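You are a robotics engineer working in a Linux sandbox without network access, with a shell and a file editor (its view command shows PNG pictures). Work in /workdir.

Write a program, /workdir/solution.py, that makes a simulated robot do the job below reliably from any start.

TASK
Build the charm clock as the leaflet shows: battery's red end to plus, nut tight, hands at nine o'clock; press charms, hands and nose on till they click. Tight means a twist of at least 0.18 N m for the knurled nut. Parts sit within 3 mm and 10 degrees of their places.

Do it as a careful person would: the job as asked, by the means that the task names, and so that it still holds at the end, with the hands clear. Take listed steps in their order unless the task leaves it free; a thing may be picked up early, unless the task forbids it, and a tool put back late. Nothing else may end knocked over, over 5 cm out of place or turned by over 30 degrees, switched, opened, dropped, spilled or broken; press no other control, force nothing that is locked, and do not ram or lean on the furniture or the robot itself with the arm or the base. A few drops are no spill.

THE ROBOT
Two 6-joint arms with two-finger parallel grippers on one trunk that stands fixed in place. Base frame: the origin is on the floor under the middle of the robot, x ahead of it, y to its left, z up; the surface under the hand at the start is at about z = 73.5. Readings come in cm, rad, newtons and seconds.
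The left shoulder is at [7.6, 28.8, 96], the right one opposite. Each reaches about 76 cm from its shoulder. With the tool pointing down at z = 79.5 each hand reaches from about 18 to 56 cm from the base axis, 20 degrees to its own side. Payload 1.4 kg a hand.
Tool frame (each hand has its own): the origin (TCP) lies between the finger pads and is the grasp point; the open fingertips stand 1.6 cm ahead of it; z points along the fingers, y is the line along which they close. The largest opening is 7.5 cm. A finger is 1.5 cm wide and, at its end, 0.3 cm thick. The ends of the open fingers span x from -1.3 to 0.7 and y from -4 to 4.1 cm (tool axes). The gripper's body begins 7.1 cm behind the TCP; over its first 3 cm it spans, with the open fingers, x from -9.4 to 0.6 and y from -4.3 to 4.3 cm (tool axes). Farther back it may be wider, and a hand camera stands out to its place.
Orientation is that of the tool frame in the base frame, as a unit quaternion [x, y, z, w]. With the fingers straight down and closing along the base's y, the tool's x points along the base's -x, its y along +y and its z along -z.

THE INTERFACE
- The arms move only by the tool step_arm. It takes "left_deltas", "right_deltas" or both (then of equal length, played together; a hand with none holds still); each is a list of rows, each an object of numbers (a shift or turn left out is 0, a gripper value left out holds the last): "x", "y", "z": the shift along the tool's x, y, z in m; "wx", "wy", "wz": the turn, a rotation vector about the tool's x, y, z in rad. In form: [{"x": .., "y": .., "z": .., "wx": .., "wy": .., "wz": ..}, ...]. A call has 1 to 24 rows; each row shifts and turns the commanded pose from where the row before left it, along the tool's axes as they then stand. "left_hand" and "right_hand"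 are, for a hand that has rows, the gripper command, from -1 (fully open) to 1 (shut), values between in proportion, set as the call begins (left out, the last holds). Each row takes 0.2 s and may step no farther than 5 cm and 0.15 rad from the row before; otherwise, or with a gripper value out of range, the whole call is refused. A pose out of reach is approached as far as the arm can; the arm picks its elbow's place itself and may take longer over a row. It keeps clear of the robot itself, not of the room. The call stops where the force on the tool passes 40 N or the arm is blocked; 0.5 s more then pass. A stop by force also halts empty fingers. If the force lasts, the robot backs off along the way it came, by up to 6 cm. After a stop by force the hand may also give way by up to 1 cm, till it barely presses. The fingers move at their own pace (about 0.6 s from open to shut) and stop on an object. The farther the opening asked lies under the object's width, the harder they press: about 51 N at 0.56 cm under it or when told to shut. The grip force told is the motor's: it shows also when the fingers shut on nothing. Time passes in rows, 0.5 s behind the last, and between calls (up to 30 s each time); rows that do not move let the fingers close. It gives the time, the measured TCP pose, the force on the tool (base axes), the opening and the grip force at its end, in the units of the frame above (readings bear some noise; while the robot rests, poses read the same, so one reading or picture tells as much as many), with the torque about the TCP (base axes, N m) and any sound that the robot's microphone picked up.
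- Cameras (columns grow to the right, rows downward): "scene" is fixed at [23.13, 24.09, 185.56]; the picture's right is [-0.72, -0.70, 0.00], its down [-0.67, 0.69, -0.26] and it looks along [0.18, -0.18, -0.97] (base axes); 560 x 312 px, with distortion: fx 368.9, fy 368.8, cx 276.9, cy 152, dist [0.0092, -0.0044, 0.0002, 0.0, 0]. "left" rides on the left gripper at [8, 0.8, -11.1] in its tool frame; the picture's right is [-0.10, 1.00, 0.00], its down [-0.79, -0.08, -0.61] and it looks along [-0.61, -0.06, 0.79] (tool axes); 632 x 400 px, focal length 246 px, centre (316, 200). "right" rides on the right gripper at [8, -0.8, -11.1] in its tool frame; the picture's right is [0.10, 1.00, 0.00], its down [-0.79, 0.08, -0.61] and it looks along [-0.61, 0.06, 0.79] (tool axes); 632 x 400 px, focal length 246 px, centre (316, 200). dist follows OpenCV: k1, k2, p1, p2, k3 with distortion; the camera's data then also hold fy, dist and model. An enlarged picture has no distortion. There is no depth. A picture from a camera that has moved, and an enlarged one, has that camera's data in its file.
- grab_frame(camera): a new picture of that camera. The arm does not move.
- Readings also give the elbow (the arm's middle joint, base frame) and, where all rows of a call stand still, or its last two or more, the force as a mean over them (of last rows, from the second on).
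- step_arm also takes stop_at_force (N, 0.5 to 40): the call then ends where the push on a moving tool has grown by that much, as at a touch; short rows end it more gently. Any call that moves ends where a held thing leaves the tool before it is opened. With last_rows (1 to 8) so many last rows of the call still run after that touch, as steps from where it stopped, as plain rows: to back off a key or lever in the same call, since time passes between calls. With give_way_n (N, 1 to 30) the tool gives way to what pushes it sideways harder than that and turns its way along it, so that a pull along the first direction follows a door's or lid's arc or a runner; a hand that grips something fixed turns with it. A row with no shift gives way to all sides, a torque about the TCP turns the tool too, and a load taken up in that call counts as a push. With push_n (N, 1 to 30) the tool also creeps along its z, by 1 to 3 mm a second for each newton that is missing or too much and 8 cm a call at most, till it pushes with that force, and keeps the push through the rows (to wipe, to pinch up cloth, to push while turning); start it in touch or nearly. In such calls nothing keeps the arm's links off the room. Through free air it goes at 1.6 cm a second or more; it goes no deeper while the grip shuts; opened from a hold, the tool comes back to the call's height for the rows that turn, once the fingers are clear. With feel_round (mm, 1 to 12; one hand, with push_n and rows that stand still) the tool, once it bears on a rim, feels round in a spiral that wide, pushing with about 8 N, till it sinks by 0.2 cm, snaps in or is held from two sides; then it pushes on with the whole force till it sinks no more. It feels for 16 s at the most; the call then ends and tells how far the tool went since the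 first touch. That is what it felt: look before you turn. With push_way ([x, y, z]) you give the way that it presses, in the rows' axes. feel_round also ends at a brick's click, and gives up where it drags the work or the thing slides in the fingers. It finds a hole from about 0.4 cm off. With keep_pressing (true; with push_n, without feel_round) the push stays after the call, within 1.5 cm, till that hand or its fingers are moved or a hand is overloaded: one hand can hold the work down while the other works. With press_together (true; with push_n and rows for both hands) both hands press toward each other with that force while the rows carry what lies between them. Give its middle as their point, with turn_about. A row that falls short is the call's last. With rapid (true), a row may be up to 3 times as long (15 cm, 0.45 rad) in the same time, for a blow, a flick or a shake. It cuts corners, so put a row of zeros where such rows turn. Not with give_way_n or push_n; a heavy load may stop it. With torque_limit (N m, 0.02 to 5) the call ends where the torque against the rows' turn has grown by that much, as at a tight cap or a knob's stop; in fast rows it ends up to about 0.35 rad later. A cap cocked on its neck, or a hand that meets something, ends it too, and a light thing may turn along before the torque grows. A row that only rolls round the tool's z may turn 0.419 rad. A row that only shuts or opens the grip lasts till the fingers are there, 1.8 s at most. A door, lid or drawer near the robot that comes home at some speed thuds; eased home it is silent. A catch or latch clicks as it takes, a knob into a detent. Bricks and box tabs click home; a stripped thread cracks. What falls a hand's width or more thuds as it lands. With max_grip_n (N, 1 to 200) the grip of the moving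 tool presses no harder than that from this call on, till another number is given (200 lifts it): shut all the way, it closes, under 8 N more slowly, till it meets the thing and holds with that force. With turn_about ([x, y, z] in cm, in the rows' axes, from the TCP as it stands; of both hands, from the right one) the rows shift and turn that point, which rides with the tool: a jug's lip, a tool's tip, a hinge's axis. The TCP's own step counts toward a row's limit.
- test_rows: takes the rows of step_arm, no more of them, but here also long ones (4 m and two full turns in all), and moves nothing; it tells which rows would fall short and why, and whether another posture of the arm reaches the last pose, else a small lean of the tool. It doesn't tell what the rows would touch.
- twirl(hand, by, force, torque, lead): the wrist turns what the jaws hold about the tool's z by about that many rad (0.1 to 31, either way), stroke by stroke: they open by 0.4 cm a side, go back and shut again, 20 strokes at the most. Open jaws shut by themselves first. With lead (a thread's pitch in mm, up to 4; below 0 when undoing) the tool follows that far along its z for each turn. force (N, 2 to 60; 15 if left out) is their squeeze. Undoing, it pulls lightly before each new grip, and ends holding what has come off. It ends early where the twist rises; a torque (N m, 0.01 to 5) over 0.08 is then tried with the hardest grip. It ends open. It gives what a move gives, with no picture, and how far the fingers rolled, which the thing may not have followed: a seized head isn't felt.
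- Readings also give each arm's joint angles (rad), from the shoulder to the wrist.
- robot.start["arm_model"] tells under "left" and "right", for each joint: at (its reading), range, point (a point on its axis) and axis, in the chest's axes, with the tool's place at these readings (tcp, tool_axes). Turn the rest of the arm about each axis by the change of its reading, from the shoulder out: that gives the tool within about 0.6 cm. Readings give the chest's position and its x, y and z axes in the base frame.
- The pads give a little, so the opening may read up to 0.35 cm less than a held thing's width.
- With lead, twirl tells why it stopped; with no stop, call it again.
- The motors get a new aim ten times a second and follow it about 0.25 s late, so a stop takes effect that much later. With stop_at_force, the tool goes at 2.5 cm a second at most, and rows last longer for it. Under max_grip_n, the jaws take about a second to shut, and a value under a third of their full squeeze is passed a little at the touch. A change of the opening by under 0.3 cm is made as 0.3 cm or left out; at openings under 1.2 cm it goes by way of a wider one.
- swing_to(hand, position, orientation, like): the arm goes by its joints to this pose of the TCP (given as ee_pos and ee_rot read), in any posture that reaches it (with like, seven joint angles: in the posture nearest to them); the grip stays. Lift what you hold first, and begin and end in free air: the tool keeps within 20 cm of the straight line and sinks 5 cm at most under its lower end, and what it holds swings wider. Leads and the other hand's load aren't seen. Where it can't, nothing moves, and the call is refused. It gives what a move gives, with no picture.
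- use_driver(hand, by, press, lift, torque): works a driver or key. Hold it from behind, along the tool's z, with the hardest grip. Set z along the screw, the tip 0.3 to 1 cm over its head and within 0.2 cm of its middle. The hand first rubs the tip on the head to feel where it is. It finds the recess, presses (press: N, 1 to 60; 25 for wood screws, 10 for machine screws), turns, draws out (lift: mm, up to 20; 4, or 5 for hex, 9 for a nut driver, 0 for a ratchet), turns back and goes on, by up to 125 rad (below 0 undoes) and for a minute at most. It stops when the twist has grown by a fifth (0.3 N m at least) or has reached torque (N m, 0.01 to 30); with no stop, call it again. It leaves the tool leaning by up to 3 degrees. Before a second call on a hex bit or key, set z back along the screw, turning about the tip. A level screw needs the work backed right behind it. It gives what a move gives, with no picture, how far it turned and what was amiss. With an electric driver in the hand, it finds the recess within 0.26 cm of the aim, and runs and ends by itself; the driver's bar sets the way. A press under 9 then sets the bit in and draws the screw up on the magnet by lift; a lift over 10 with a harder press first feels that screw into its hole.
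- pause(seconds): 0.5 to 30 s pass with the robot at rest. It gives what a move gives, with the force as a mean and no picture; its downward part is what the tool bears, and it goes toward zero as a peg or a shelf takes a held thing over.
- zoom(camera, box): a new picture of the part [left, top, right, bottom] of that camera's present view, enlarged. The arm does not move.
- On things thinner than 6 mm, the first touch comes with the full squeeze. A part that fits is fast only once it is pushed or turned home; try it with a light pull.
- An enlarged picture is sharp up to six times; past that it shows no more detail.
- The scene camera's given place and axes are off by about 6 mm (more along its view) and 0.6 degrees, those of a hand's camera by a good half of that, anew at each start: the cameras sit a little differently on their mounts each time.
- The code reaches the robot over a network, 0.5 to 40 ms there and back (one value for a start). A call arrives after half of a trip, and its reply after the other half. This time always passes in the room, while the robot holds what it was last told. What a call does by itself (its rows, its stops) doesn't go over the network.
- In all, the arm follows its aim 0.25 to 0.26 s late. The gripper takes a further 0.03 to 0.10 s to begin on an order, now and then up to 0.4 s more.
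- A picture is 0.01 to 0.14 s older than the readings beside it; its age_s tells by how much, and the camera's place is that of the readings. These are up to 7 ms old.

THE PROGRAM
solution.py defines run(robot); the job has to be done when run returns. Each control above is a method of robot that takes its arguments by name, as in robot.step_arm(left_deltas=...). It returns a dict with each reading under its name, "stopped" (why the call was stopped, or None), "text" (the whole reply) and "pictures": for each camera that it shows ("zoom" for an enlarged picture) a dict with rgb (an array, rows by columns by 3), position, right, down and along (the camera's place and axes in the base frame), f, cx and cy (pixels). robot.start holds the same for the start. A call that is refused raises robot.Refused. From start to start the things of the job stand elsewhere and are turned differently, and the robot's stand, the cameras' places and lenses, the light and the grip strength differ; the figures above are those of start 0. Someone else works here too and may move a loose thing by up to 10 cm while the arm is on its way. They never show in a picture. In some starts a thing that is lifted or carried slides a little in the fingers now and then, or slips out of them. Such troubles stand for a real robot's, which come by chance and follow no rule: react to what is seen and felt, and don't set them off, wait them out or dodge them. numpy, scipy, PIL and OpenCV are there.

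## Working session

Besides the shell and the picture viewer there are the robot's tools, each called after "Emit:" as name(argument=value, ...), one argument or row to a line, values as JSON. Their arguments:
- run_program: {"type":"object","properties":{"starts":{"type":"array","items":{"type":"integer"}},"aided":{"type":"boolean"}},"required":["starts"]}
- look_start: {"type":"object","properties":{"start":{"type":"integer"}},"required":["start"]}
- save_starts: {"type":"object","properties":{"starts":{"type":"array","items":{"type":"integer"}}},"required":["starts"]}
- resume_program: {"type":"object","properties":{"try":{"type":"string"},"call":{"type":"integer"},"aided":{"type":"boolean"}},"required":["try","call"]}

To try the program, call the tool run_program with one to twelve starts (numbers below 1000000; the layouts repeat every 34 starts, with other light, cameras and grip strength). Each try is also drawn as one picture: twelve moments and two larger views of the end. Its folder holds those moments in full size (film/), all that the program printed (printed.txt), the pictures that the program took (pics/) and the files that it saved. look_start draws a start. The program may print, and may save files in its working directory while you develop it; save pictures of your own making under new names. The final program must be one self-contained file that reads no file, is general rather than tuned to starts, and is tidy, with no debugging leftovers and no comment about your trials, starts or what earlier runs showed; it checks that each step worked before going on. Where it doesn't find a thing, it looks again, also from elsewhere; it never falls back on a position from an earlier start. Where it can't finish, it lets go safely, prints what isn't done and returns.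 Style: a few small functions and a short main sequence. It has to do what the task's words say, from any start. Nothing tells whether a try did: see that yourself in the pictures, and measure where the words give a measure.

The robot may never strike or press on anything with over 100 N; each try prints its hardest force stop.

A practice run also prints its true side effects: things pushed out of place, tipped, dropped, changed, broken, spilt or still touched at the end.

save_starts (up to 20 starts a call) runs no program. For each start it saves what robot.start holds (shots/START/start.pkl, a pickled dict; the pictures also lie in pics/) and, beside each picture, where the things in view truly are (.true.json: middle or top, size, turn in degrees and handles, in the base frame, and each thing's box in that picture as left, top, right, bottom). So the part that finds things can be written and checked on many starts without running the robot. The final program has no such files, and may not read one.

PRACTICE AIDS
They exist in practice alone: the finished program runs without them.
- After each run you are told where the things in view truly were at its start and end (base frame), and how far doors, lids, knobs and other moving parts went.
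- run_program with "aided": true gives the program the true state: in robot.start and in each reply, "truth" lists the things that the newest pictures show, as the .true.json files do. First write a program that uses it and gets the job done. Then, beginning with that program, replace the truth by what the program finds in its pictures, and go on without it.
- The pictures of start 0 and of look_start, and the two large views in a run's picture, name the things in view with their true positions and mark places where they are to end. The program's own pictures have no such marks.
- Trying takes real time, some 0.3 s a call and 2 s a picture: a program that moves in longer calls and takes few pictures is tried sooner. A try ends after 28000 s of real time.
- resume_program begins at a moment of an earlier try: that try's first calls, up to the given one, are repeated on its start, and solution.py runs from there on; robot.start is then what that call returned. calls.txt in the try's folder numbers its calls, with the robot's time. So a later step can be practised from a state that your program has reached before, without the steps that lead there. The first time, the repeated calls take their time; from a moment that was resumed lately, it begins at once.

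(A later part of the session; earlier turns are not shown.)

View /tmp/a.png

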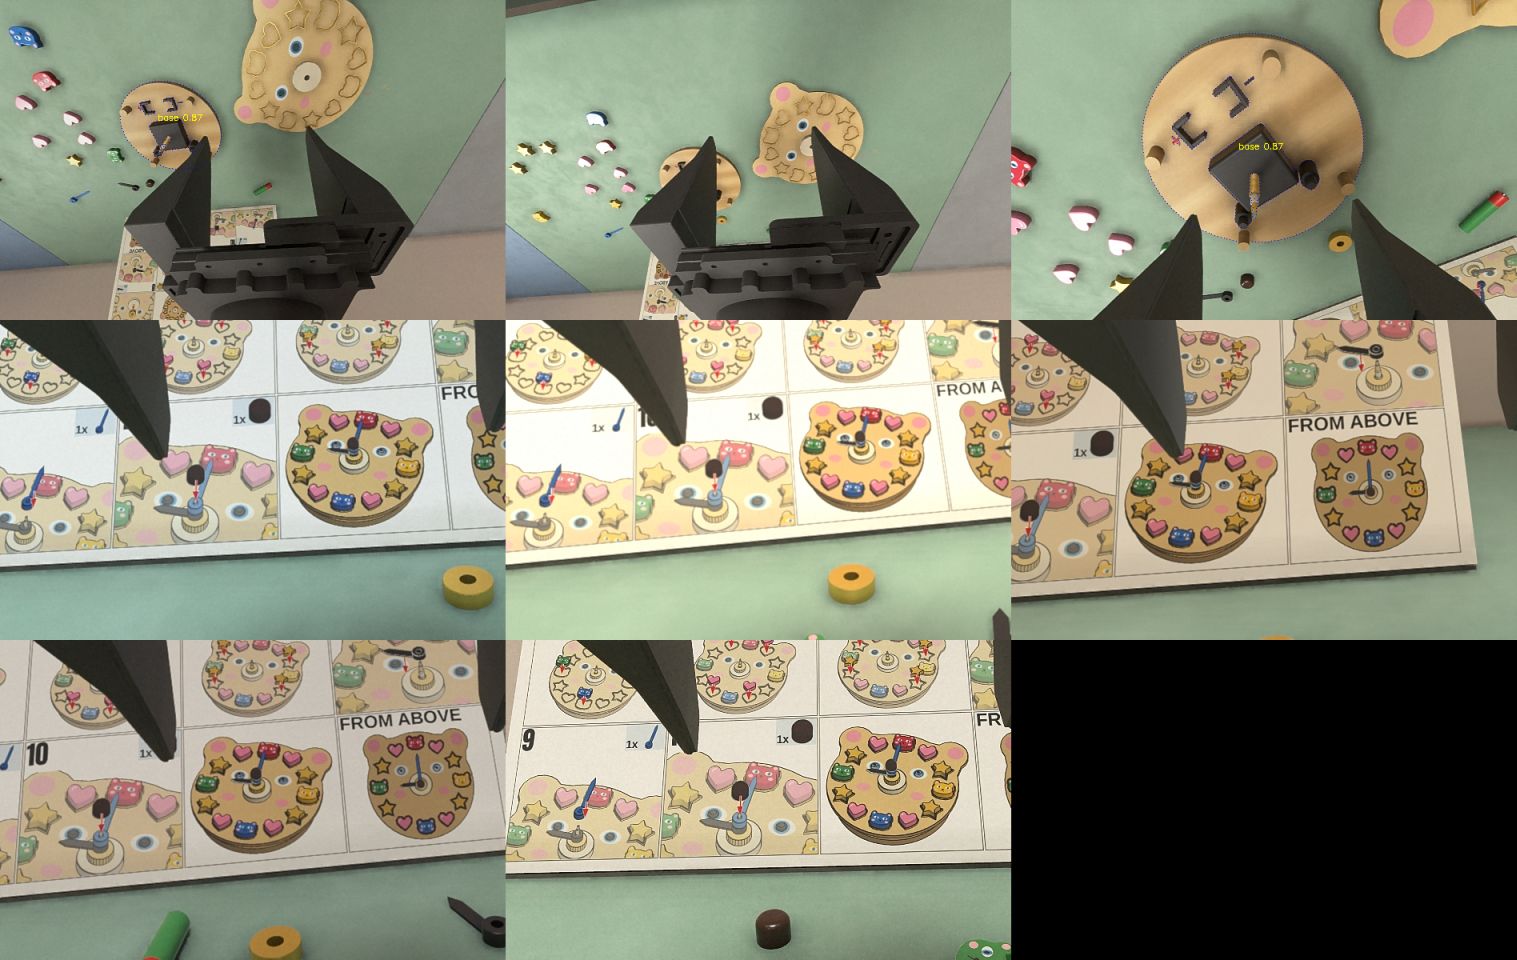

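```bash
cd /workdir; ls; wc -l src/* dev/*; cat src/a_geometry.py src/b_models.py
```

```text
__pycache__
dev
pics
runs
shots
solution.py
src
start0
       78 src/a_geometry.py
      187 src/b_models.py
      243 src/c_vision.py
      177 src/d_arm.py
       99 src/e_calibrate.py
   462698 dev/basesets.pkl
      129 dev/cal.pkl
       85 dev/core0.py
       15 dev/dbg.py
   356297 dev/dialsets.pkl
       48 dev/e1.py
       55 dev/e2.py
       20 dev/e3.py
       22 dev/e4.py
       14 dev/e5.py
       95 dev/kin0.py
       26 dev/kin1.py
       47 dev/lib.py
       80 dev/m0.py
        2 dev/mk.sh
       13 dev/mont.py
      233 dev/obs.pkl
       22 dev/obs.py
        2 dev/parts.pkl
       58 dev/pfit.py
       42 dev/pfit2.py
       28 dev/rect.py
       10 dev/t.py
       12 dev/t2.py
   820837 total
"""Builds the charm clock in the leaflet's order: battery, dial, nut, bears, hearts, stars, hands, nose.

Parts are found by matching solid models to the pictures. Each arm calibrates itself on the clock's base,
and every fit is steered by the hand camera. Lengths are in cm, poses are 4 x 4 matrices in the base frame.
"""
from collections import namedtuple
from dataclasses import dataclass

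import cv2
import numpy as np
from numpy.linalg import inv, norm
from scipy import ndimage
from scipy.optimize import least_squares
from scipy.spatial.transform import Rotation

TABLE = 73.5


class Trouble(Exception):
    """A step did not work out."""


# ---------------------------------------------------------------- geometry

def turn(axis, angle):
    """Pose(s) that turn about the x, y or z axis (0, 1, 2)."""
    angle = np.asarray(angle, float)
    pose = np.tile(np.eye(4), angle.shape + (1, 1))
    i, j = (axis + 1) % 3, (axis + 2) % 3
    pose[..., i, i] = pose[..., j, j] = np.cos(angle)
    pose[..., j, i], pose[..., i, j] = np.sin(angle), -np.sin(angle)
    return pose


def shift(x=0.0, y=0.0, z=0.0):
    pose = np.eye(4)
    pose[:3, 3] = x, y, z
    return pose


def flat(x, y, z, yaw):
    return shift(x, y, z) @ turn(2, yaw)


def twist(six):
    """The pose for a shift and a rotation vector."""
    pose = shift(*six[:3])
    pose[:3, :3] = Rotation.from_rotvec(six[3:]).as_matrix()
    return pose


def untwist(pose):
    return np.concatenate([pose[..., :3, 3], Rotation.from_matrix(pose[..., :3, :3]).as_rotvec()], -1)


def carry(pose, points):
    """Points moved by one pose, or by each of many."""
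    if pose.ndim == 2:
        return np.asarray(points) @ pose[:3, :3].T + pose[:3, 3]
    return np.asarray(points) @ pose[..., :3, :3].swapaxes(-1, -2) + pose[..., None, :3, 3]


def yaw_of(pose):
    return np.arctan2(pose[1, 0] - pose[0, 1], pose[0, 0] + pose[1, 1])


def lean_of(pose):
    return np.arccos(np.clip(pose[2, 2], -1, 1))


def wrap(angle, period=2 * np.pi):
    return (angle + period / 2) % period - period / 2


def apart(a, b):
    return norm(a[:2, 3] - b[:2, 3])


# ---------------------------------------------------------------- solid models
# A model is a list of layers, painted in order. A layer is a union of convex point clouds of one colour.

Layer = namedtuple('Layer', 'colour pieces traced', defaults=[True])

MAT, WOOD, TAN, BLACK = (150, 175, 150), (206, 174, 119), (248, 220, 155), (59, 58, 54)
GOLD, WHITE, ROSE, IRIS = (192, 157, 66), (258, 260, 234), (278, 196, 198), (100, 160, 212)
RED, GREEN, BLUE, YELLOW, PINK = (215, 45, 65), (80, 152, 85), (56, 128, 207), (240, 205, 55), (229, 165, 192)
BASE_TOP, DIAL_SEAT, DIAL_FACE, MUZZLE_TOP, RIM_HEIGHT = 1.14, 3.06, 0.6, 1.69, 0.28
SHAFT = ((0.394, 5.56), (0.304, 6.35), (0.217, 7.35), (0.141, 8.19))
BATTERY_Y, RING = -5.58, 8.3
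# Sections through a finger: tool z, least and greatest x, thickness.
FINGER = np.array([[1.6, -0.39, 0.49, 0.24], [1.48, -0.75, 0.615, 0.275], [-1.15, -2.67, 0.615, 0.75], [-5.2, -5.45, 0.615, 2.44]])


def oval(a, b=None, x=0.0, y=0.0, power=1.0, count=32):
    angle = np.arange(count) * 2 * np.pi / count
    unit = np.c_[np.cos(angle), np.sin(angle)]
    return np.sign(unit) * abs(unit) ** power * [a, b or a] + [x, y]


def prism(outline, *heights):
    return np.vstack([np.c_[outline, np.full(len(outline), z)] for z in heights])


def block(x0, x1, y0, y1, *heights):
    return prism([[x0, y0], [x1, y0], [x1, y1], [x0, y1]], *heights)


def lathe(*profile, x=0.0, y=0.0, count=32):
    return np.vstack([prism(oval(r, r, x, y, count=count), z) for r, z in profile])


def bevelled(outline, low, high, bevel):
    outline = np.asarray(outline, float)
    along = np.roll(outline, -1, 0) - np.roll(outline, 1, 0)
    outward = along[:, ::-1] * [1, -1] / norm(along, axis=1, keepdims=True) * bevel
    steps = ((0.3, low + 0.3 * bevel), (0, low + bevel), (0, high - bevel), (0.3, high - 0.3 * bevel), (1, high))
    return np.vstack([prism(outline - inset * outward, z) for inset, z in steps])


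def pair(piece):
    return [piece, piece * [-1, 1, 1]]


def moved(model, pose):
    return [layer._replace(pieces=[carry(pose, piece) for piece in layer.pieces]) for layer in model]


def points_of(model):
    return np.vstack([piece for layer in model for piece in layer.pieces])


def shaft_model(low):
    lows = [low] + [top for _, top in SHAFT]
    colours = ((163, 140, 66), (150, 148, 128), (163, 140, 66), (137, 135, 110))
    return [Layer(colour, [lathe((r, max(z, low)), (r, top))])
            for colour, z, (r, top) in zip(colours, lows, SHAFT) if top > low]


def base_model():
    top, y = BASE_TOP, BATTERY_Y
    corners = np.vstack([oval(0.3, 0.3, i, j, count=12) for i in (-2.49, 2.49) for j in (-2.49, 2.49)])
    black = [bevelled(cv2.convexHull(corners.astype(np.float32))[:, 0], top, DIAL_SEAT, 0.29)]
    black += pair(lathe((0.78, top), (0.78, DIAL_SEAT), x=3.6, y=3.0))
    black += pair(lathe((0.48, top), (0.48, 3.78), (0.29, 3.97), x=3.6, y=3.0))
    black += pair(block(2.63, 2.91, y - 1.06, y + 1.06, top, 2.0))
    for side in (-1, 1):
        black += pair(block(1.32, 2.91, y + side * 0.78, y + side * 1.06, top, 2.0))
    posts = [lathe((0.6, top), (0.6, DIAL_SEAT), x=i, y=j) for i in (-5.9, 5.9) for j in (-5.9, 5.9)]
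    minus, plus = pair(block(-4.21, -3.36, y - 0.09, y + 0.09, top))
    return [Layer(WOOD, [lathe((9.37, 0), (9.37, top), count=96)]),
            Layer((191, 80, 62), [plus, block(3.69, 3.88, y - 0.42, y + 0.42, top)]), Layer(BLACK, [minus]),
            Layer(WOOD, posts, False), Layer(BLACK, black)] + shaft_model(DIAL_SEAT)


def dial_model():
    face, disc = DIAL_FACE, oval(10.56, count=120)
    brow = pair(prism([[0, 0], [10.2, 2.8], [9.9, 5.6], [5.7, 9.7], [4.0, 9.8]], 0, face))
    ears = pair(prism(oval(2.6, 2.6, 8.05, 8.05), 0, face))
    return [Layer(TAN, [prism(np.vstack([disc[55:], disc[:6]]), 0, face), prism(disc[23:38], 0, face)]),
            Layer(TAN, brow + ears + [prism(np.vstack([disc[23:38] * 0.99, [[-8, 0], [8, 0]]]), face)], False),
            Layer(ROSE, pair(prism(oval(1.3, 1.3, 8.49, 8.49), face)) + pair(prism(oval(1.11, 0.81, 4.4, -1.6), face))),
            Layer(WHITE, pair(prism(oval(1.41, 1.11, 3.6, 3.0), face))),
            Layer(IRIS, pair(prism(oval(0.85, 0.85, 3.6, 3.0), face))),
            Layer(BLACK, pair(prism(oval(0.56, 0.56, 3.6, 3.0), face)), False),
            Layer(WHITE, [lathe((2.28, face), (2.28, MUZZLE_TOP), count=64)]),
            Layer(BLACK, [lathe((0.43, MUZZLE_TOP))])]


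def bear_model(colour):
    body = [bevelled(oval(1.585, 1.145, 0, -0.085, 0.75, 48), 0, 1.1, 0.15)]
    body += pair(bevelled(oval(0.46, 0.5, 1.15, 0.89, count=24), 0, 1.1, 0.15))
    spots = pair(prism(oval(0.21, 0.21, 1.2, 1.04), 1.1)) + pair(prism(oval(0.27, 0.23, 1.06, -0.45), 1.1))
    return [Layer(colour, body), Layer((245, 215, 220), spots),
            Layer(WHITE, pair(prism(oval(0.385, 0.27, 0.685, 0.19), 1.1))),
            Layer(IRIS, pair(prism(oval(0.17, 0.25, 0.685, 0.19), 1.1)), False)]


def heart_model():
    lobe = oval(0.645, 0.665, 0.75, 0.45, count=28)[np.arange(-1, 13)]
    half = np.vstack([[[0, -1.28], [0.1, -1.26], [0.83, -0.57], [1.2, -0.17]], lobe, [[-0.4, -0.1], [-0.3, -0.9]]])
    return [Layer(PINK, pair(bevelled(half, 0, 1.1, 0.18)))]


def star_model():
    flank = np.array([[0.5, 0], [0.48, 0.68], [0.3, 1.0], [0.085, 1.43], [0.03, 1.51]])
    ray = bevelled(np.vstack([flank, flank[::-1] * [-1, 1]]), 0, 1.1, 0.1)
    return [Layer(GOLD, [carry(turn(2, k * 2 * np.pi / 5), ray) for k in range(5)])]


def hand_model(colour, length, half_width, hole):
    blade = [[-half_width, 0.3], [half_width, 0.3], [half_width, length - 0.7], [0, length], [-half_width, length - 0.7]]
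    return [Layer(colour, [prism(blade, 0, 0.2), lathe((0.74, 0), (0.74, 0.8))]),
            Layer(tuple(np.multiply(colour, 0.4)), [lathe((hole, 0.8))], False)]


def battery_model():
    cell = [Layer(GREEN, [lathe((0.69, -2.45), (0.69, 1.33))]), Layer((175, 60, 52), [lathe((0.69, 1.33), (0.69, 2.45))])]
    return moved(cell, shift(z=0.7) @ turn(1, np.pi / 2))


def finger_model(opening):
    """The fingers and the gripper's body in the tool frame."""
    def slab(*levels):
        return np.vstack([block(x0, x1, opening / 2, opening / 2 + thick, z) for z, x0, x1, thick in levels])
    tip, root = slab(*FINGER[:3]), slab(*FINGER[2:])
    return [Layer(BLACK, [tip, tip * [1, -1, 1], root, root * [1, -1, 1]]),
            Layer(BLACK, [block(-9.4, 1.0, -6.5, 6.5, -6.6, -11)], False)]


# A grip: the heading across the jaws and its middle in the part's frame, the width there, the fingertips' height,
# and a cost (from 3 up it only serves to fetch the part).
Grip = namedtuple('Grip', 'heading x y width tip cost')
Kind = namedtuple('Kind', 'model symmetry grips')


def both_ways(*grips):
    return [grip._replace(heading=np.radians(grip.heading + half)) for grip in grips for half in (0, 180)]


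def any_way(width, tip, cost, y=0.0):
    return both_ways(*[Grip(heading, 0, y, width, tip, cost) for heading in range(0, 180, 15)])


BEAR_GRIPS = both_ways(Grip(90, 0, 0.1, 3.17, 0.45, 0), Grip(0, 0, -0.1, 2.4, 0.45, 0.5)) + any_way(3.3, 0.3, 4)
HEART_GRIPS = both_ways(Grip(135, 0.1, -0.15, 2.35, 0.45, 0), Grip(45, -0.1, -0.15, 2.35, 0.45, 0),
                        Grip(90, 0, 0.4, 2.8, 0.45, 0.7)) + any_way(2.7, 0.3, 4, 0.1)
STAR_GRIPS = both_ways(*[Grip(a, -0.2 * np.sin(np.radians(a)), 0.2 * np.cos(np.radians(a)), 2.65, 0.45, 0)
                         for a in range(0, 360, 72)])
HAND_GRIPS = both_ways(*[Grip(90 + a, 0, 0, 1.48, 0.22, abs(a) / 30) for a in (-20, -10, 0, 10, 20)]) + any_way(1.48, 0.33, 5)
BATTERY_GRIPS = both_ways(Grip(0, 0, 0, 1.38, 0.3, 0), Grip(90, 0, 0, 4.9, 0.3, 3),
                          *[Grip(a, 0, 0, 2.0, 0.3, 3 + abs(a) / 20) for a in (-45, -30, -15, 15, 30, 45)])
KINDS = {
    'base': Kind(base_model(), 1, []),
    'battery': Kind(battery_model(), 1, BATTERY_GRIPS),
    'dial': Kind(dial_model(), 1, any_way(4.56, 0.85, 0)),
    'nut': Kind([Layer(GOLD, [lathe((1.255, 0), (1.255, 0.9), count=48)]), Layer((70, 55, 25), [lathe((0.425, 0.9))])],
                24, any_way(2.5, 0.25, 0)),
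    'green bear': Kind(bear_model(GREEN), 1, BEAR_GRIPS),
    'blue bear': Kind(bear_model(BLUE), 1, BEAR_GRIPS),
    'yellow bear': Kind(bear_model(YELLOW), 1, BEAR_GRIPS),
    'red bear': Kind(bear_model(RED), 1, BEAR_GRIPS),
    'heart': Kind(heart_model(), 1, HEART_GRIPS),
    'star': Kind(star_model(), 5, STAR_GRIPS),
    'hour hand': Kind(hand_model((54, 53, 50), 4.2, 0.39, 0.31), 1, HAND_GRIPS),
    'minute hand': Kind(hand_model(BLUE, 6.1, 0.26, 0.23), 1, HAND_GRIPS),
    'nose': Kind([Layer((75, 48, 42), [lathe((0.8, 0.1), (0.905, 0.32), (0.905, 0.62), (0.87, 0.8), (0.77, 0.96),
                                            (0.61, 1.06), (0.43, 1.1))])], 24, any_way(1.8, 0.25, 0)),
}


@dataclass(eq=False)
class Thing:
    name: str
    pose: np.ndarray
    score: float = 0.0

    @property
    def model(self):
        return KINDS[self.name].model

    @property
    def layers(self):
        return moved(self.model, self.pose)
```

```bash
cd /workdir; cat src/c_vision.py
```

```text
# ---------------------------------------------------------------- vision

def tone(rgb):
    """Colour as logarithms, with brightness counting little, so that light and shade matter less."""
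    logs = np.log(np.asarray(rgb, np.float32) + 6)
    return logs - 0.7 * logs.mean(-1, keepdims=True)


def shaded(colour, beside):
    """The colour of a side face, which is darker and mirrors what lies beside it."""
    beside = np.asarray(beside, float)
    return np.asarray(colour) * 0.5 * (beside / beside.mean(-1, keepdims=True)) ** 0.8


class Picture:
    def __init__(self, rgb, focal, centre, camera, fingers=()):
        self.rgb, self.focal, self.centre, self.camera = rgb, focal, np.asarray(centre, float), camera
        self.fingers = list(fingers)
        self.size = np.array(rgb.shape[1::-1])
        self.smooth = cv2.GaussianBlur(rgb.astype(np.float32), (0, 0), 0.7)
        self.tone = tone(self.smooth)

    def project(self, points):
        local = (np.asarray(points) - self.camera[:3, 3]) @ self.camera[:3, :3]
        return self.centre + self.focal * local[..., :2] / np.maximum(local[..., 2:], 0.3)

    def on_plane(self, pixels, z):
        rays = np.insert((pixels - self.centre) / self.focal, 2, 1, axis=-1) @ self.camera[:3, :3].T
        return self.camera[:3, 3] + rays * (z - self.camera[2, 3]) / np.minimum(rays[..., 2:], -1e-3)

    def scale(self, point):
        """Pixels for a centimetre at this point."""
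        return self.focal / max((point - self.camera[:3, 3]) @ self.camera[:3, 2], 0.3)

    def paint(self, layers):
        """A map of the layer on top at each pixel, and the outlines of the traced pieces."""
        labels, outlines = np.full(self.size[::-1], -1, np.int16), []
        for index, layer in enumerate(layers):
            for piece in layer.pieces:
                pixels = self.project(piece)
                if (pixels.max(0) > 0).all() and (pixels.min(0) < self.size).all():
                    hull = cv2.convexHull(pixels.astype(np.float32), returnPoints=False)[:, 0]
                    cv2.fillConvexPoly(labels, np.round((pixels[hull] - 0.5) * 16).astype(np.int32), index, shift=4)
                    if layer.traced:
                        outlines.append((index, piece[hull], pixels[hull]))
        return labels, outlines


def camera_pose(data):
    pose = shift(*data['position'])
    pose[:3, :3] = Rotation.from_matrix(np.c_[data['right'], data['down'], data['along']]).as_matrix()
    return pose


def outline_samples(picture, layers, own):
    """Points on the visible outlines of the layers in the range own, with normals and the colours on both sides."""
    labels, outlines = picture.paint(layers)
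    rows = [np.zeros((0, 6))]
    for index, corners, pixels in outlines:
        if index in own:
            sides = np.roll(pixels, -1, 0) - pixels
            lengths = norm(sides, axis=1) + 1e-9
            ends = np.cumsum(lengths)
            marks = np.arange(2, ends[-1], 4)
            i = np.searchsorted(ends, marks)
            share = ((ends[i] - marks) / lengths[i])[:, None]
            rows.append(np.c_[corners[i] * share + np.roll(corners, -1, 0)[i] * (1 - share),
                              sides[i, ::-1] * [1, -1] / lengths[i, None], np.full(len(i), index)])
    rows = np.vstack(rows)
    pixels = picture.project(rows[:, :3])
    inside = ((pixels > 4) & (pixels < picture.size - 4)).all(1)
    rows, pixels = rows[inside], pixels[inside]
    inner, outer = (labels[tuple((pixels + step * rows[:, 3:5]).astype(int).T[::-1])] for step in (-1.3, 1.6))
    colours = np.array([layer.colour for layer in layers] + [MAT], float)
    seen = (inner == rows[:, 5]) & (outer < inner) & (colours[inner] != colours[outer]).any(1)
    return rows[seen, :3], rows[seen, 3:5], colours[inner[seen]], colours[outer[seen]]


def find_edges(picture, pixels, normals, inner, outer, reach):
    """Along each normal: where the colour changes from inner to outer, and how well it does."""
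    steps = np.arange(-reach - 2, reach + 2.01, 0.5)
    path = pixels[:, None] + steps[:, None] * normals[:, None] - 0.5
    across = normals[:, None, ::-1] * [-1.2, 1.2]

    def sample(image):
        return sum(cv2.remap(image, (path + k * across).astype(np.float32), None, cv2.INTER_LINEAR,
                             borderMode=cv2.BORDER_REPLICATE) for k in (-1, 0, 1)) / 3

    tones, scores = sample(picture.tone), []
    change = tones[:, :-8] - tones[:, 8:]
    for colour in (inner, shaded(inner, outer)):
        wanted = (tone(colour) - tone(outer))[:, None]
        size = norm(wanted, axis=2) + 1e-6
        along = (change * wanted).sum(2) / size
        aside = np.sqrt(np.maximum((change ** 2).sum(2) - along ** 2, 0))
        scores.append((np.minimum(along, 1.2 * size + 0.2 * along) - 0.7 * aside) / size)
    score = np.maximum(*scores)
    row, best = np.arange(len(pixels)), np.argmax(score * (1 - 0.3 * (steps[4:-4] / reach) ** 2), 1)
    ramp = sample(picture.smooth)[row[:, None], best[:, None] + np.arange(9)]
    span = (ramp[:, 0] - ramp[:, 8])[:, None]
    share = np.clip(((ramp - ramp[:, 8:]) * span).sum(2) / ((span ** 2).sum(2) + 1e-6), -0.2, 1.2)
    offset = steps[best] + 0.5 * (share.sum(1) - 0.5)
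    return pixels + offset[:, None] * normals, np.clip((score[row, best] - 0.15) / 0.3, 0, 1)


def refine(picture, model, prior, spread, reach=0.3, behind=(), before=None, start=None):
    """Fits a model's outlines to the picture. Returns its pose and the share of the outline that was found."""
    behind, before = list(behind), picture.fingers if before is None else list(before)
    own = range(len(behind), len(behind) + len(model))
    stiffness = 1 / np.square(spread)
    six = np.zeros(6) if start is None else untwist(inv(prior) @ start)
    widest = np.clip(reach * picture.scale(prior[:3, 3]), 4, 40)
    for pixel_reach in np.geomspace(widest, 3, int(2 + widest ** 0.5)).round():
        pose = prior @ twist(six)
        points, normals, inner, outer = outline_samples(picture, behind + moved(model, pose) + before, own)
        if len(points) < 12:
            return pose, 0.0
        edges, trust = find_edges(picture, picture.project(points), normals, inner, outer, pixel_reach)
        points = carry(inv(pose), points)

        def misfit(values):
            return ((picture.project(carry(prior @ twist(values), points)) - edges) * normals).sum(1)

        for tolerance in np.maximum(0.6, pixel_reach / 3 * 0.75 ** np.arange(4)):
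            error = misfit(six)
            slope = np.stack([(misfit(six + 1e-4 * unit) - error) / 1e-4 for unit in np.eye(6)], 1)
            weight = trust / (1 + (error / tolerance) ** 2) ** 2 / (3 * tolerance) ** 2
            six = six - np.linalg.solve(slope.T @ (slope * weight[:, None]) + np.diag(stiffness),
                                        slope.T @ (weight * error) + stiffness * six)
    return prior @ twist(six), float(np.mean(trust * (abs(misfit(six)) < 1.5)))


def against_mat(picture):
    """The picture with the mat's light and shade evened out, a mask of the bare mat, and one of the open view."""
    grid = np.dstack(np.meshgrid(*(np.arange(n) + 0.5 for n in picture.size)))
    places = picture.on_plane(grid, TABLE)
    fingers = (picture.paint(picture.fingers)[0] >= 0).astype(np.uint8)
    view = cv2.dilate(fingers, np.ones((5, 5), np.uint8)) == 0
    hue = picture.tone - picture.tone.mean(2, keepdims=True)
    mat_hue = tone(MAT) - tone(MAT).mean()
    mat = view & (norm(hue - mat_hue, axis=2) < 0.2) & (hue[..., 1] - hue[..., 0] > 0) & (hue[..., 1] > 0.03)
    mat &= (abs(places[..., 0] - 48) < 34) & (abs(places[..., 1]) < 65)
    if mat.sum() < 500:
        return picture.smooth, mat, view
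    local = np.median(picture.smooth[mat], axis=0) * np.ones_like(picture.smooth)
    scale = picture.scale(np.median(places[mat], axis=0))
    for blur in (8, 3, 1.5):
        even = picture.smooth / local * MAT
        if blur < 8:
            mat = view & (norm(tone(even) - tone(MAT), axis=2) < 0.15)
        small = cv2.resize(np.dstack([picture.smooth, np.ones(mat.shape)]) * mat[..., None], None, fx=0.125, fy=0.125,
                           interpolation=cv2.INTER_AREA)
        sums = cv2.resize(cv2.GaussianBlur(small, (0, 0), blur * scale / 8), tuple(map(int, picture.size)))
        local = (sums[..., :3] + 0.02 * local) / (sums[..., 3:] + 0.02)
    even = (picture.smooth / local * MAT).astype(np.float32)
    return even, view & (norm(tone(even) - tone(MAT), axis=2) < 0.17), view


def match(picture, even, view, name, place, slack, yaws=None):
    """Slides and turns a coloured drawing of the part over the picture. Returns the likeliest poses, with scores."""
    model, symmetry = KINDS[name].model, KINDS[name].symmetry
    points = points_of(model)
    middle = (points.min(0) + points.max(0)) / 2
    radius = norm(points - middle, axis=1).max()
    place = np.r_[place[:2], place[2] + middle[2]]
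    pixels = picture.project(place + prism(oval(radius), -middle[2], middle[2]))
    zoom = min(1.0, (34 + 3 * radius) / np.ptp(pixels, axis=0).max())
    pad = int(slack * picture.scale(place) * zoom) + 1
    corner, size = pixels.min(0) - 4 / zoom, np.ceil(np.ptp(pixels, axis=0) * zoom).astype(int) + 9
    warp = np.c_[np.eye(2) * zoom, pad - (corner - 0.5) * zoom - 0.5]
    patch, valid = (cv2.warpAffine(cv2.GaussianBlur(image, (0, 0), 0.3 / zoom), warp, tuple(map(int, size + 2 * pad)))
                    for image in (even, view.astype(np.float32)))
    tones = tone(patch)
    from_mat = norm(tones - tone(MAT), axis=2)
    gains = []
    for layer in model:
        off = unlike(tones, layer.colour)
        gains.append(((from_mat - off) / (from_mat + off + 0.05) * (valid > 0.9)).astype(np.float32))
    clutter = (np.clip(from_mat / 0.2 - 0.6, 0, 1) * (valid > 0.9)).astype(np.float32)
    canvas = Picture(np.zeros((*size[::-1], 3)), picture.focal * zoom, (picture.centre - corner) * zoom, picture.camera)
    found = []
    for yaw in np.radians(np.arange(0, 360 / symmetry, 15 if symmetry > 5 else 10)) if yaws is None else yaws:
        pose = flat(*place, yaw) @ shift(*-middle)
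        labels = canvas.paint(moved(model, pose))[0]
        body = (labels >= 0).astype(np.float32)
        fringe = cv2.dilate(body, np.ones((7, 7), np.uint8)) - cv2.dilate(body, np.ones((3, 3), np.uint8))
        total = sum(cv2.matchTemplate(gain, (labels == index).astype(np.float32), cv2.TM_CCORR) for index, gain in enumerate(gains))
        _, score, _, at = cv2.minMaxLoc((total - 0.5 * cv2.matchTemplate(clutter, fringe, cv2.TM_CCORR)) / (body.sum() + 1))
        moved_to = picture.on_plane(picture.project(place) + (np.array(at) - pad) / zoom, place[2])
        found.append(Thing(name, shift(*(moved_to - place)) @ pose, score))
    scores = np.array([thing.score for thing in found])
    peaks = (scores >= ndimage.maximum_filter1d(scores, 5, mode='wrap')) & (scores > scores.max() - 0.1)
    return [found[index] for index in np.argsort(-scores) if peaks[index]][:4]


def unlike(tones, colour):
    """How far tones are from a colour in light, in shade or in glare."""
    looks = [colour, shaded(colour, MAT), np.multiply(colour, 0.6), np.add(colour, 70), WHITE]
    return (norm(tones[..., None, :] - tone(looks), axis=-1) + [0, 0.03, 0.03, 0.05, 0.12]).min(-1)


def blobs(picture, even, mat, view):
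    """Patches that stand out from the mat: the place on the table, the area in cm2 and the tones of each."""
    solid = cv2.morphologyEx((view & ~mat).astype(np.uint8), cv2.MORPH_OPEN, np.ones((2, 2), np.uint8))
    count, labels, stats, centres = cv2.connectedComponentsWithStats(solid)
    for index in range(1, count):
        place = picture.on_plane(centres[index] + 0.5, TABLE + 0.5) - [0, 0, 0.5]
        if stats[index, 4] > 25 and 12 < place[0] < 82 and abs(place[1]) < 68:
            yield place, stats[index, 4] / picture.scale(place) ** 2, tone(even[labels == index])


def identify(picture, even, view, name, place, slack, spread, reach, yaws=None):
    """The best fit of a kind of thing near a place. Its score is the share of its outline that shows."""
    best, rank = Thing(name, shift(*place)), 0
    for guess in match(picture, even, view, name, place, slack, yaws):
        if guess.score > 0.08:
            pose, share = refine(picture, guess.model, guess.pose, spread, reach)
            if share + guess.score > rank:
                best, rank = Thing(name, pose, share), share + guess.score
                best.match = guess.score  # DBG
    return best, rank


def spot(picture, names):
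    """The small parts that lie on the mat in this picture."""
    even, mat, view = against_mat(picture)
    found = []
    for place, area, tones in blobs(picture, even, mat, view):
        if 1.0 < area < 30:
            fits = [identify(picture, even, view, name, place, 0.8 if area < 12 else 2.5, (0.3, 0.3, 0.4, 0.01, 0.01, 0.15), 0.2)
                    for name in names if np.mean(unlike(tones, KINDS[name].model[0].colour) < 0.3) > 0.25]
            for thing, rank in sorted(fits, key=lambda fit: -fit[1]):
                thing.rank = rank  # DBG
                if thing.score > 0.6 and rank > 0.9 and all(norm(middle_of(thing) - middle_of(other)) > 2 for other in found):
                    found.append(thing)
    return found


def middle_of(thing):
    points = carry(thing.pose, points_of(thing.model))
    return (points.min(0) + points.max(0)) / 2
```

```bash
cd /workdir; cat src/d_arm.py src/e_calibrate.py
```

```text
# ---------------------------------------------------------------- the arms

SHOULDERS = {'left': shift(6, 30, 96), 'right': shift(6, -30, 96)}
UPPER_ARM, FOREARM, FOREARM_BEND, WRIST = 26.4, np.hypot(24.5, 6), np.arctan2(6, 24.5), 7.4
FLANGE = turn(1, np.pi) @ shift(4.4, 0, 16.63)
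LOWEST = np.array([-2.0, -1.5, FOREARM_BEND + 0.3, -1.5, -1.45, -2.0])
HIGHEST = np.array([2.0, 2.0, 2.9, 1.5, 1.45, 2.0])
FRICTION_LAG, BACKLASH = np.array([6.5, 8, 4, 5, 7.5, 6.5]) / 1000, np.array([2.7, 0, 0, 0, 1, 0.5]) / 1000
WIDE_OPEN, FINGERTIP, CRUISE = 7.5, 1.6, TABLE + 11


def forward(shoulder, joints):
    """The tool's pose(s) for six joint angles."""
    q = np.moveaxis(joints, -1, 0)
    return (shoulder @ turn(2, q[0]) @ shift(2) @ turn(1, q[1]) @ shift(z=UPPER_ARM) @ turn(1, q[2])
            @ shift(-6, 0, 24.5) @ turn(1, q[3]) @ shift(z=WRIST) @ turn(1, -np.pi) @ turn(0, q[4]) @ turn(2, q[5]) @ FLANGE)


def inverse(shoulder, pose, least_bend=0.0):
    """The joint angles for the tool's pose(s). Where that is too far, the arm stretches toward it."""
    wrist = inv(shoulder) @ pose @ inv(FLANGE)
    swing = np.arctan2(wrist[..., 1, 3], wrist[..., 0, 3])
    m = turn(2, -swing) @ wrist
    dip = np.pi + np.arctan2(m[..., 0, 2], m[..., 2, 2])
    out, up = m[..., 0, 3] - 2 - WRIST * np.sin(dip), m[..., 2, 3] - WRIST * np.cos(dip)
    cosine = (out ** 2 + up ** 2 - UPPER_ARM ** 2 - FOREARM ** 2) / (2 * UPPER_ARM * FOREARM)
    bend = np.arccos(np.clip(cosine, -1, np.cos(least_bend)))
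    lift = np.arctan2(out, up) - np.arctan2(FOREARM * np.sin(bend), UPPER_ARM + FOREARM * np.cos(bend))
    return np.stack([swing, lift, bend + FOREARM_BEND, dip - lift - bend - FOREARM_BEND,
                     np.arcsin(np.clip(-m[..., 1, 2], -1, 1)), np.arctan2(m[..., 1, 0], m[..., 1, 1])], -1)


def pointing(heading, pitch):
    """The tool's turn: fingers down, leaning forward by pitch, the camera looking along heading."""
    return turn(2, heading) @ turn(1, np.pi - np.asarray(pitch))


def hand_points(opening):
    """Points on the fingers, the gripper's body and its camera, in the tool frame."""
    points = [block(7.2, 10.2, -2.2, 2.2, -13.5, -10.2), block(8.7, 8.7, -0.8, 0.8, -10.2), block(-9.4, 1, -5, 5, -7.1)]
    for z in (1.6, 1.4, 1.0, 0.5, 0, -1, -2, -3, -4, -5.2):
        back, front, thick = (np.interp(-z, -FINGER[:, 0], column) for column in FINGER.T[1:])
        points += [[(x, side * (opening / 2 + y), z) for x in np.linspace(back, front, 5) for y in (0, thick) for side in (-1, 1)]]
    return np.vstack(points)


def as_rows(poses):
    steps = [untwist(inv(a) @ b) * [0.01, 0.01, 0.01, 1, 1, 1] for a, b in zip(poses, poses[1:])]
    return [dict(zip(('x', 'y', 'z', 'wx', 'wy', 'wz'), map(float, step))) for step in steps]


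class Arm:
    """One arm with its camera. Its joints and poses are the true ones: the readings, corrected by the calibration."""

    def __init__(self, robot, side):
        self.robot, self.side, self.shoulder = robot, side, SHOULDERS[side]
        self.offsets, self.sag, self.lag, self.reading = np.zeros(6), np.zeros(2), np.zeros(6), None
        self.note(robot.start)
        data = robot.start['pictures'][side]
        self.given_lens = self.lens = inv(self.pose) @ camera_pose(data)
        self.focal, self.centre, self.size = data['f'], (data['cx'], data['cy']), np.array(data['rgb'].shape[1::-1])

    def note(self, reply):
        pose = shift(*reply[self.side + '_ee_pos'])
        pose[:3, :3] = Rotation.from_quat(reply[self.side + '_ee_rot']).as_matrix()
        motors = inverse(SHOULDERS[self.side], pose)
        self.reading = motors if self.reading is None else np.clip(self.reading, motors - BACKLASH, motors + BACKLASH)
        self.opening, self.reply = reply[self.side + '_width'], reply

    def errors(self, joints):
        """What the true joint angles have more than the readings."""
        errors = np.zeros_like(joints) + self.offsets
        errors[..., 1] += self.sag[0] * (np.sin(joints[..., 1]) - 0.5)
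        errors[..., 3] += self.sag[1] * np.sin(joints[..., 1:4].sum(-1))
        return errors

    @property
    def joints(self):
        return self.reading + self.errors(self.reading)

    @property
    def pose(self):
        return forward(self.shoulder, self.joints)

    def margin(self, poses):
        """How far (rad) the joints stay from their limits at the pose(s); below 0 it is out of reach."""
        joints = inverse(self.shoulder, poses)
        reading = joints - self.errors(joints)
        return np.minimum(np.minimum(reading, joints) - LOWEST, HIGHEST - reading).min(-1)

    def send(self, rows, opening=None, **options):
        if opening is not None:
            options[self.side + '_hand'] = float(np.clip(1 - 2 * opening / WIDE_OPEN, -1, 1))
        self.note(self.robot.step_arm(**{self.side + '_deltas': rows}, **options))
        log('step', self, rows=rows, options=options)  # DBG
        return self.reply['stopped']

    def follow(self, path, stride=4.0, **options):
        """Goes through a list of joint angles. The last aim leads by as much as friction will hold each joint back."""
        before = self.reading
        path = np.vstack([before, path - self.errors(np.array(path))])
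        last = path[-1] - path[-2]
        lead = np.clip(last / 0.002, -1, 1)
        path[-1] += (FRICTION_LAG * np.sign(last) - self.lag) * abs(lead)
        rows = []
        for a, b in zip(path, path[1:]):
            poses = forward(self.shoulder, np.linspace(a, b, 9))
            length = sum(max(norm(six[:3]) / stride, norm(six[3:]) / 0.12) for six in map(untwist, inv(poses[:-1]) @ poses[1:]))
            rows += as_rows(forward(self.shoulder, np.linspace(a, b, int(length) + 2)))
        rows.append({'x': 0})
        for first in range(0, len(rows), 24):
            stopped = self.send(rows[first:first + 24], **options)
            if stopped:
                self.lag = np.zeros(6)
                return stopped
        self.lag = np.clip(self.lag + path[-1] - self.reading, -1.5 * FRICTION_LAG, 1.5 * FRICTION_LAG)
        return None

    def line(self, pose):
        """Joint angles along the straight way from here to a pose."""
        start = self.pose
        way = untwist(inv(start) @ pose)
        count = int(max(norm(way[:3]) / 2, norm(way[3:]) / 0.1)) + 1
        return [inverse(self.shoulder, start @ twist(way * (k + 1) / count), 0.2) for k in range(count)]

    def move(self, pose, within=None, **options):
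        """Goes straight to a pose, and corrects until the fingertips are within that distance of it."""
        for _ in range(6):
            if self.follow(self.line(pose), **options):
                raise Trouble(f'the {self.side} arm met something: {self.reply["stopped"]}')
            if within is None or norm((self.pose - pose) @ [0, 0, FINGERTIP, 1]) < within:
                return

    def raised(self, joints, height):
        """The posture nearest to this one in which no part of the hand is below that height."""
        for _ in range(4):
            pose = forward(self.shoulder, joints)
            missing = height - carry(pose, hand_points(WIDE_OPEN))[:, 2].min()
            if missing > 0.05:
                joints = inverse(self.shoulder, shift(z=missing) @ pose, 0.35)
                joints = np.clip(joints - self.offsets, LOWEST, HIGHEST) + self.offsets
        return joints

    def travel(self, pose, **options):
        """Goes up, across above everything on the table, and down to a pose."""
        heights = np.linspace(TABLE, CRUISE, 4)[1:]
        start, goal = self.joints, inverse(self.shoulder, pose, 0.3)
        up, down = ([self.raised(joints, height) for height in heights] for joints in (start, goal))
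        across = [self.raised(joints, CRUISE) for joints in np.linspace(up[-1], down[-1], 6)[1:-1]]
        path = [start] + up + across + down[::-1] + [goal]
        path = [b for a, b in zip(path, path[1:]) if norm(a - b) > 1e-3]
        if path and self.follow(path, **options):
            raise Trouble(f'the {self.side} arm met something: {self.reply["stopped"]}')

    def park(self):
        outward = np.sign(self.shoulder[1, 3])
        self.travel(shift(20, 52 * outward, 98) @ pointing(outward, 0))

    def grip(self, opening, **options):
        self.send([{'x': 0}] * 3, opening, **options)

    def look(self, points=None, box=None):
        """A picture, enlarged to take in these points or that box."""
        camera = self.pose @ self.lens
        if points is not None:
            pixels = Picture(np.zeros((8, 8, 3)), self.focal, self.centre, camera).project(points)
            box = np.clip([pixels.min(0), pixels.max(0)], 0, self.size).ravel()
        if box is None:
            data = self.robot.grab_frame(camera=self.side)['pictures'][self.side]
        else:
            half = self.size / 2 * np.clip(np.max(np.subtract(box[2:], box[:2]) / self.size), 1 / 5, 0.99)
            middle = np.clip(np.add(box[2:], box[:2]) / 2, half, self.size - half)
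            data = self.robot.zoom(camera=self.side, box=[*map(float, middle - half), *map(float, middle + half)])['pictures']['zoom']
        log('pic', self, data=data)  # DBG
        return Picture(data['rgb'], data['f'], (data['cx'], data['cy']), camera, moved(finger_model(self.opening), self.pose))


# ---------------------------------------------------------------- calibration

def viewpoints(arm, place, count):
    """Well spread poses from which the hand camera sees a place clear of the fingers."""
    outward = np.arctan2(*(place - arm.shoulder[:3, 3])[1::-1])
    grid = np.meshgrid(outward + np.linspace(-1.5, 1.5, 11), np.linspace(-0.3, 0.6, 7), (-0.25, 0, 0.25), (24, 29))
    heading, pitch, roll, distance = (axis.ravel() for axis in grid)
    poses = pointing(heading, pitch) @ turn(0, roll)
    sight = carry(arm.lens, distance[:, None] * [0, -0.3, 0.95])
    poses[:, :3, 3] = place - (poses[:, :3, :3] @ sight[..., None])[..., 0]
    hand = carry(poses, hand_points(WIDE_OPEN))
    poses = poses[(arm.margin(poses) > 0.08) & (hand[..., 2].min(1) > CRUISE + 1) & (hand[..., 0].min(1) > 20)]
    joints, chosen = inverse(arm.shoulder, poses) * [1, 1, 1, 1.5, 1.5, 0.7], [arm.joints]
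    for _ in range(min(count, len(poses))):
        index = norm(joints[:, None] - chosen, axis=2).min(1).argmax() if len(chosen) > 1 else norm(joints - joints.mean(0), axis=1).argmin()
        chosen.append(joints[index])
        yield poses[index]


def around(thing, margin):
    """Points that enclose a thing with a margin."""
    points = points_of(thing.model)
    low, high = points.min(0), points.max(0)
    return carry(thing.pose, prism(oval(*(high - low)[:2] / 2 + margin, *(high + low)[:2] / 2), low[2], high[2]))


def find_large(picture, name, yaws=None):
    """The base or the dial in a picture whose camera pose may be some degrees off."""
    even, mat, view = against_mat(picture)
    fits = [identify(picture, even, view, name, place, 5, (3, 3, 3, 0.1, 0.1, 0.2), 1.2, yaws)[0]
            for place, area, _ in blobs(picture, even, mat, view) if 120 < area < 900]
    log_text('large', name, [round(thing.score, 2) for thing in fits])  # DBG
    return max((thing for thing in fits if thing.score > 0.72), key=lambda thing: thing.score, default=None)


# What is calibrated, as usual value and spread: joint offsets, sag, the shoulder's mount, the camera's mount.
USUAL = np.r_[np.zeros(6), 0.009, 0.01, 0, 0, -0.5, 0, -0.01, np.zeros(6)]
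SPREAD = np.r_[0.01, 0.015, 0.015, 0.07, 0.04, 0.04, 0.005, 0.005, 3, 3, 0.6, 0.008, 0.008, [0.3] * 3, [0.006] * 3]


def adjust(arm, sightings, base, first):
    """Fits an arm's errors to its sightings of the base and of its own fingers. The first arm also places the base."""
    readings, bases, fingers = map(np.array, zip(*sightings))
    start, ahead = base.pose, np.array([0, 0.7, 1.3, 1.14, 0, 0])

    def misfit(values):
        own = USUAL + SPREAD * values[3:]
        arm.offsets, arm.sag, arm.lens = own[:6], own[6:8], twist(own[13:]) @ arm.given_lens
        arm.shoulder = SHOULDERS[arm.side] @ twist(np.r_[own[8:13], 0])
        base.pose = flat(*start[:2, 3] + values[:2] * first, TABLE, yaw_of(start) + values[2] * first)
        seen = inv(base.pose) @ forward(arm.shoulder, readings + arm.errors(readings)) @ arm.lens @ bases
        return np.r_[np.ravel(untwist(seen) / [0.07, 0.07, 0.06, 0.003, 0.003, 0.003]),
                     np.ravel(untwist(arm.lens @ fingers) / [0.08, 0.04, 0.08, 0.02, 0.02, 0.01]),
                     (forward(arm.shoulder, ahead + arm.errors(ahead)) - forward(SHOULDERS[arm.side], ahead))[:2, 3] / 0.8,
                     values[:3] / 10, values[3:]]

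    fit = least_squares(misfit, np.zeros(3 + len(USUAL)))
    fit = least_squares(misfit, fit.x, loss='soft_l1', f_scale=2)
    misfit(fit.x)
    log_text('cal', len(sightings), np.sqrt(np.mean(fit.fun[:-24] ** 2)), base.pose[:2, 3], np.degrees(arm.offsets), fit.x[9:])  # DBG


def calibrate(arm, base, first):
    """Calibrates an arm from several views of the base."""
    sightings = []
    for pose in viewpoints(arm, base.pose[:3, 3], 14):
        arm.travel(pose)
        arm.grip(WIDE_OPEN)
        tag('cal')  # DBG
        picture = arm.look(np.vstack([around(base, 1.5 if len(sightings) > 1 else 5), carry(arm.pose, block(0, 0, -4.5, 4.5, -1, 2))]))
        if len(sightings) > 1:
            seen = Thing('base', *refine(picture, base.model, base.pose, (1, 1, 1, 0.04, 0.04, 0.04), 1.2))
        else:
            seen = find_large(picture, 'base', yaw_of(base.pose) + np.array([-0.1, 0, 0.1]))
        fingers, share = refine(picture, finger_model(arm.opening), arm.pose, [0.3] * 3 + [0.006] * 3, 0.6, before=[])
        log_text('seen', seen and seen.score, share)  # DBG
        if seen and seen.score > 0.68 and share > 0.4:
            sightings.append((arm.reading, *inv(picture.camera) @ [seen.pose, fingers]))
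            adjust(arm, sightings, base, first)
        if len(sightings) == 8:
            break
    if len(sightings) < 4:
        raise Trouble(f'the {arm.side} arm could not be calibrated')


def find_base(arm):
    for pose in LOOKOUTS[arm.side]:
        arm.travel(pose)
        tag('find')  # DBG
        base = find_large(arm.look(), 'base')
        if base:
            return base
    raise Trouble('the base is not to be seen')


LOOKOUTS = {side: [shift(x, y, z) @ pointing(0, pitch) for x, z, pitch in ((42, 97, 0), (30, 98, -0.1), (52, 95, 0.3))]
            for side, y in (('left', 22), ('right', -22))}
```

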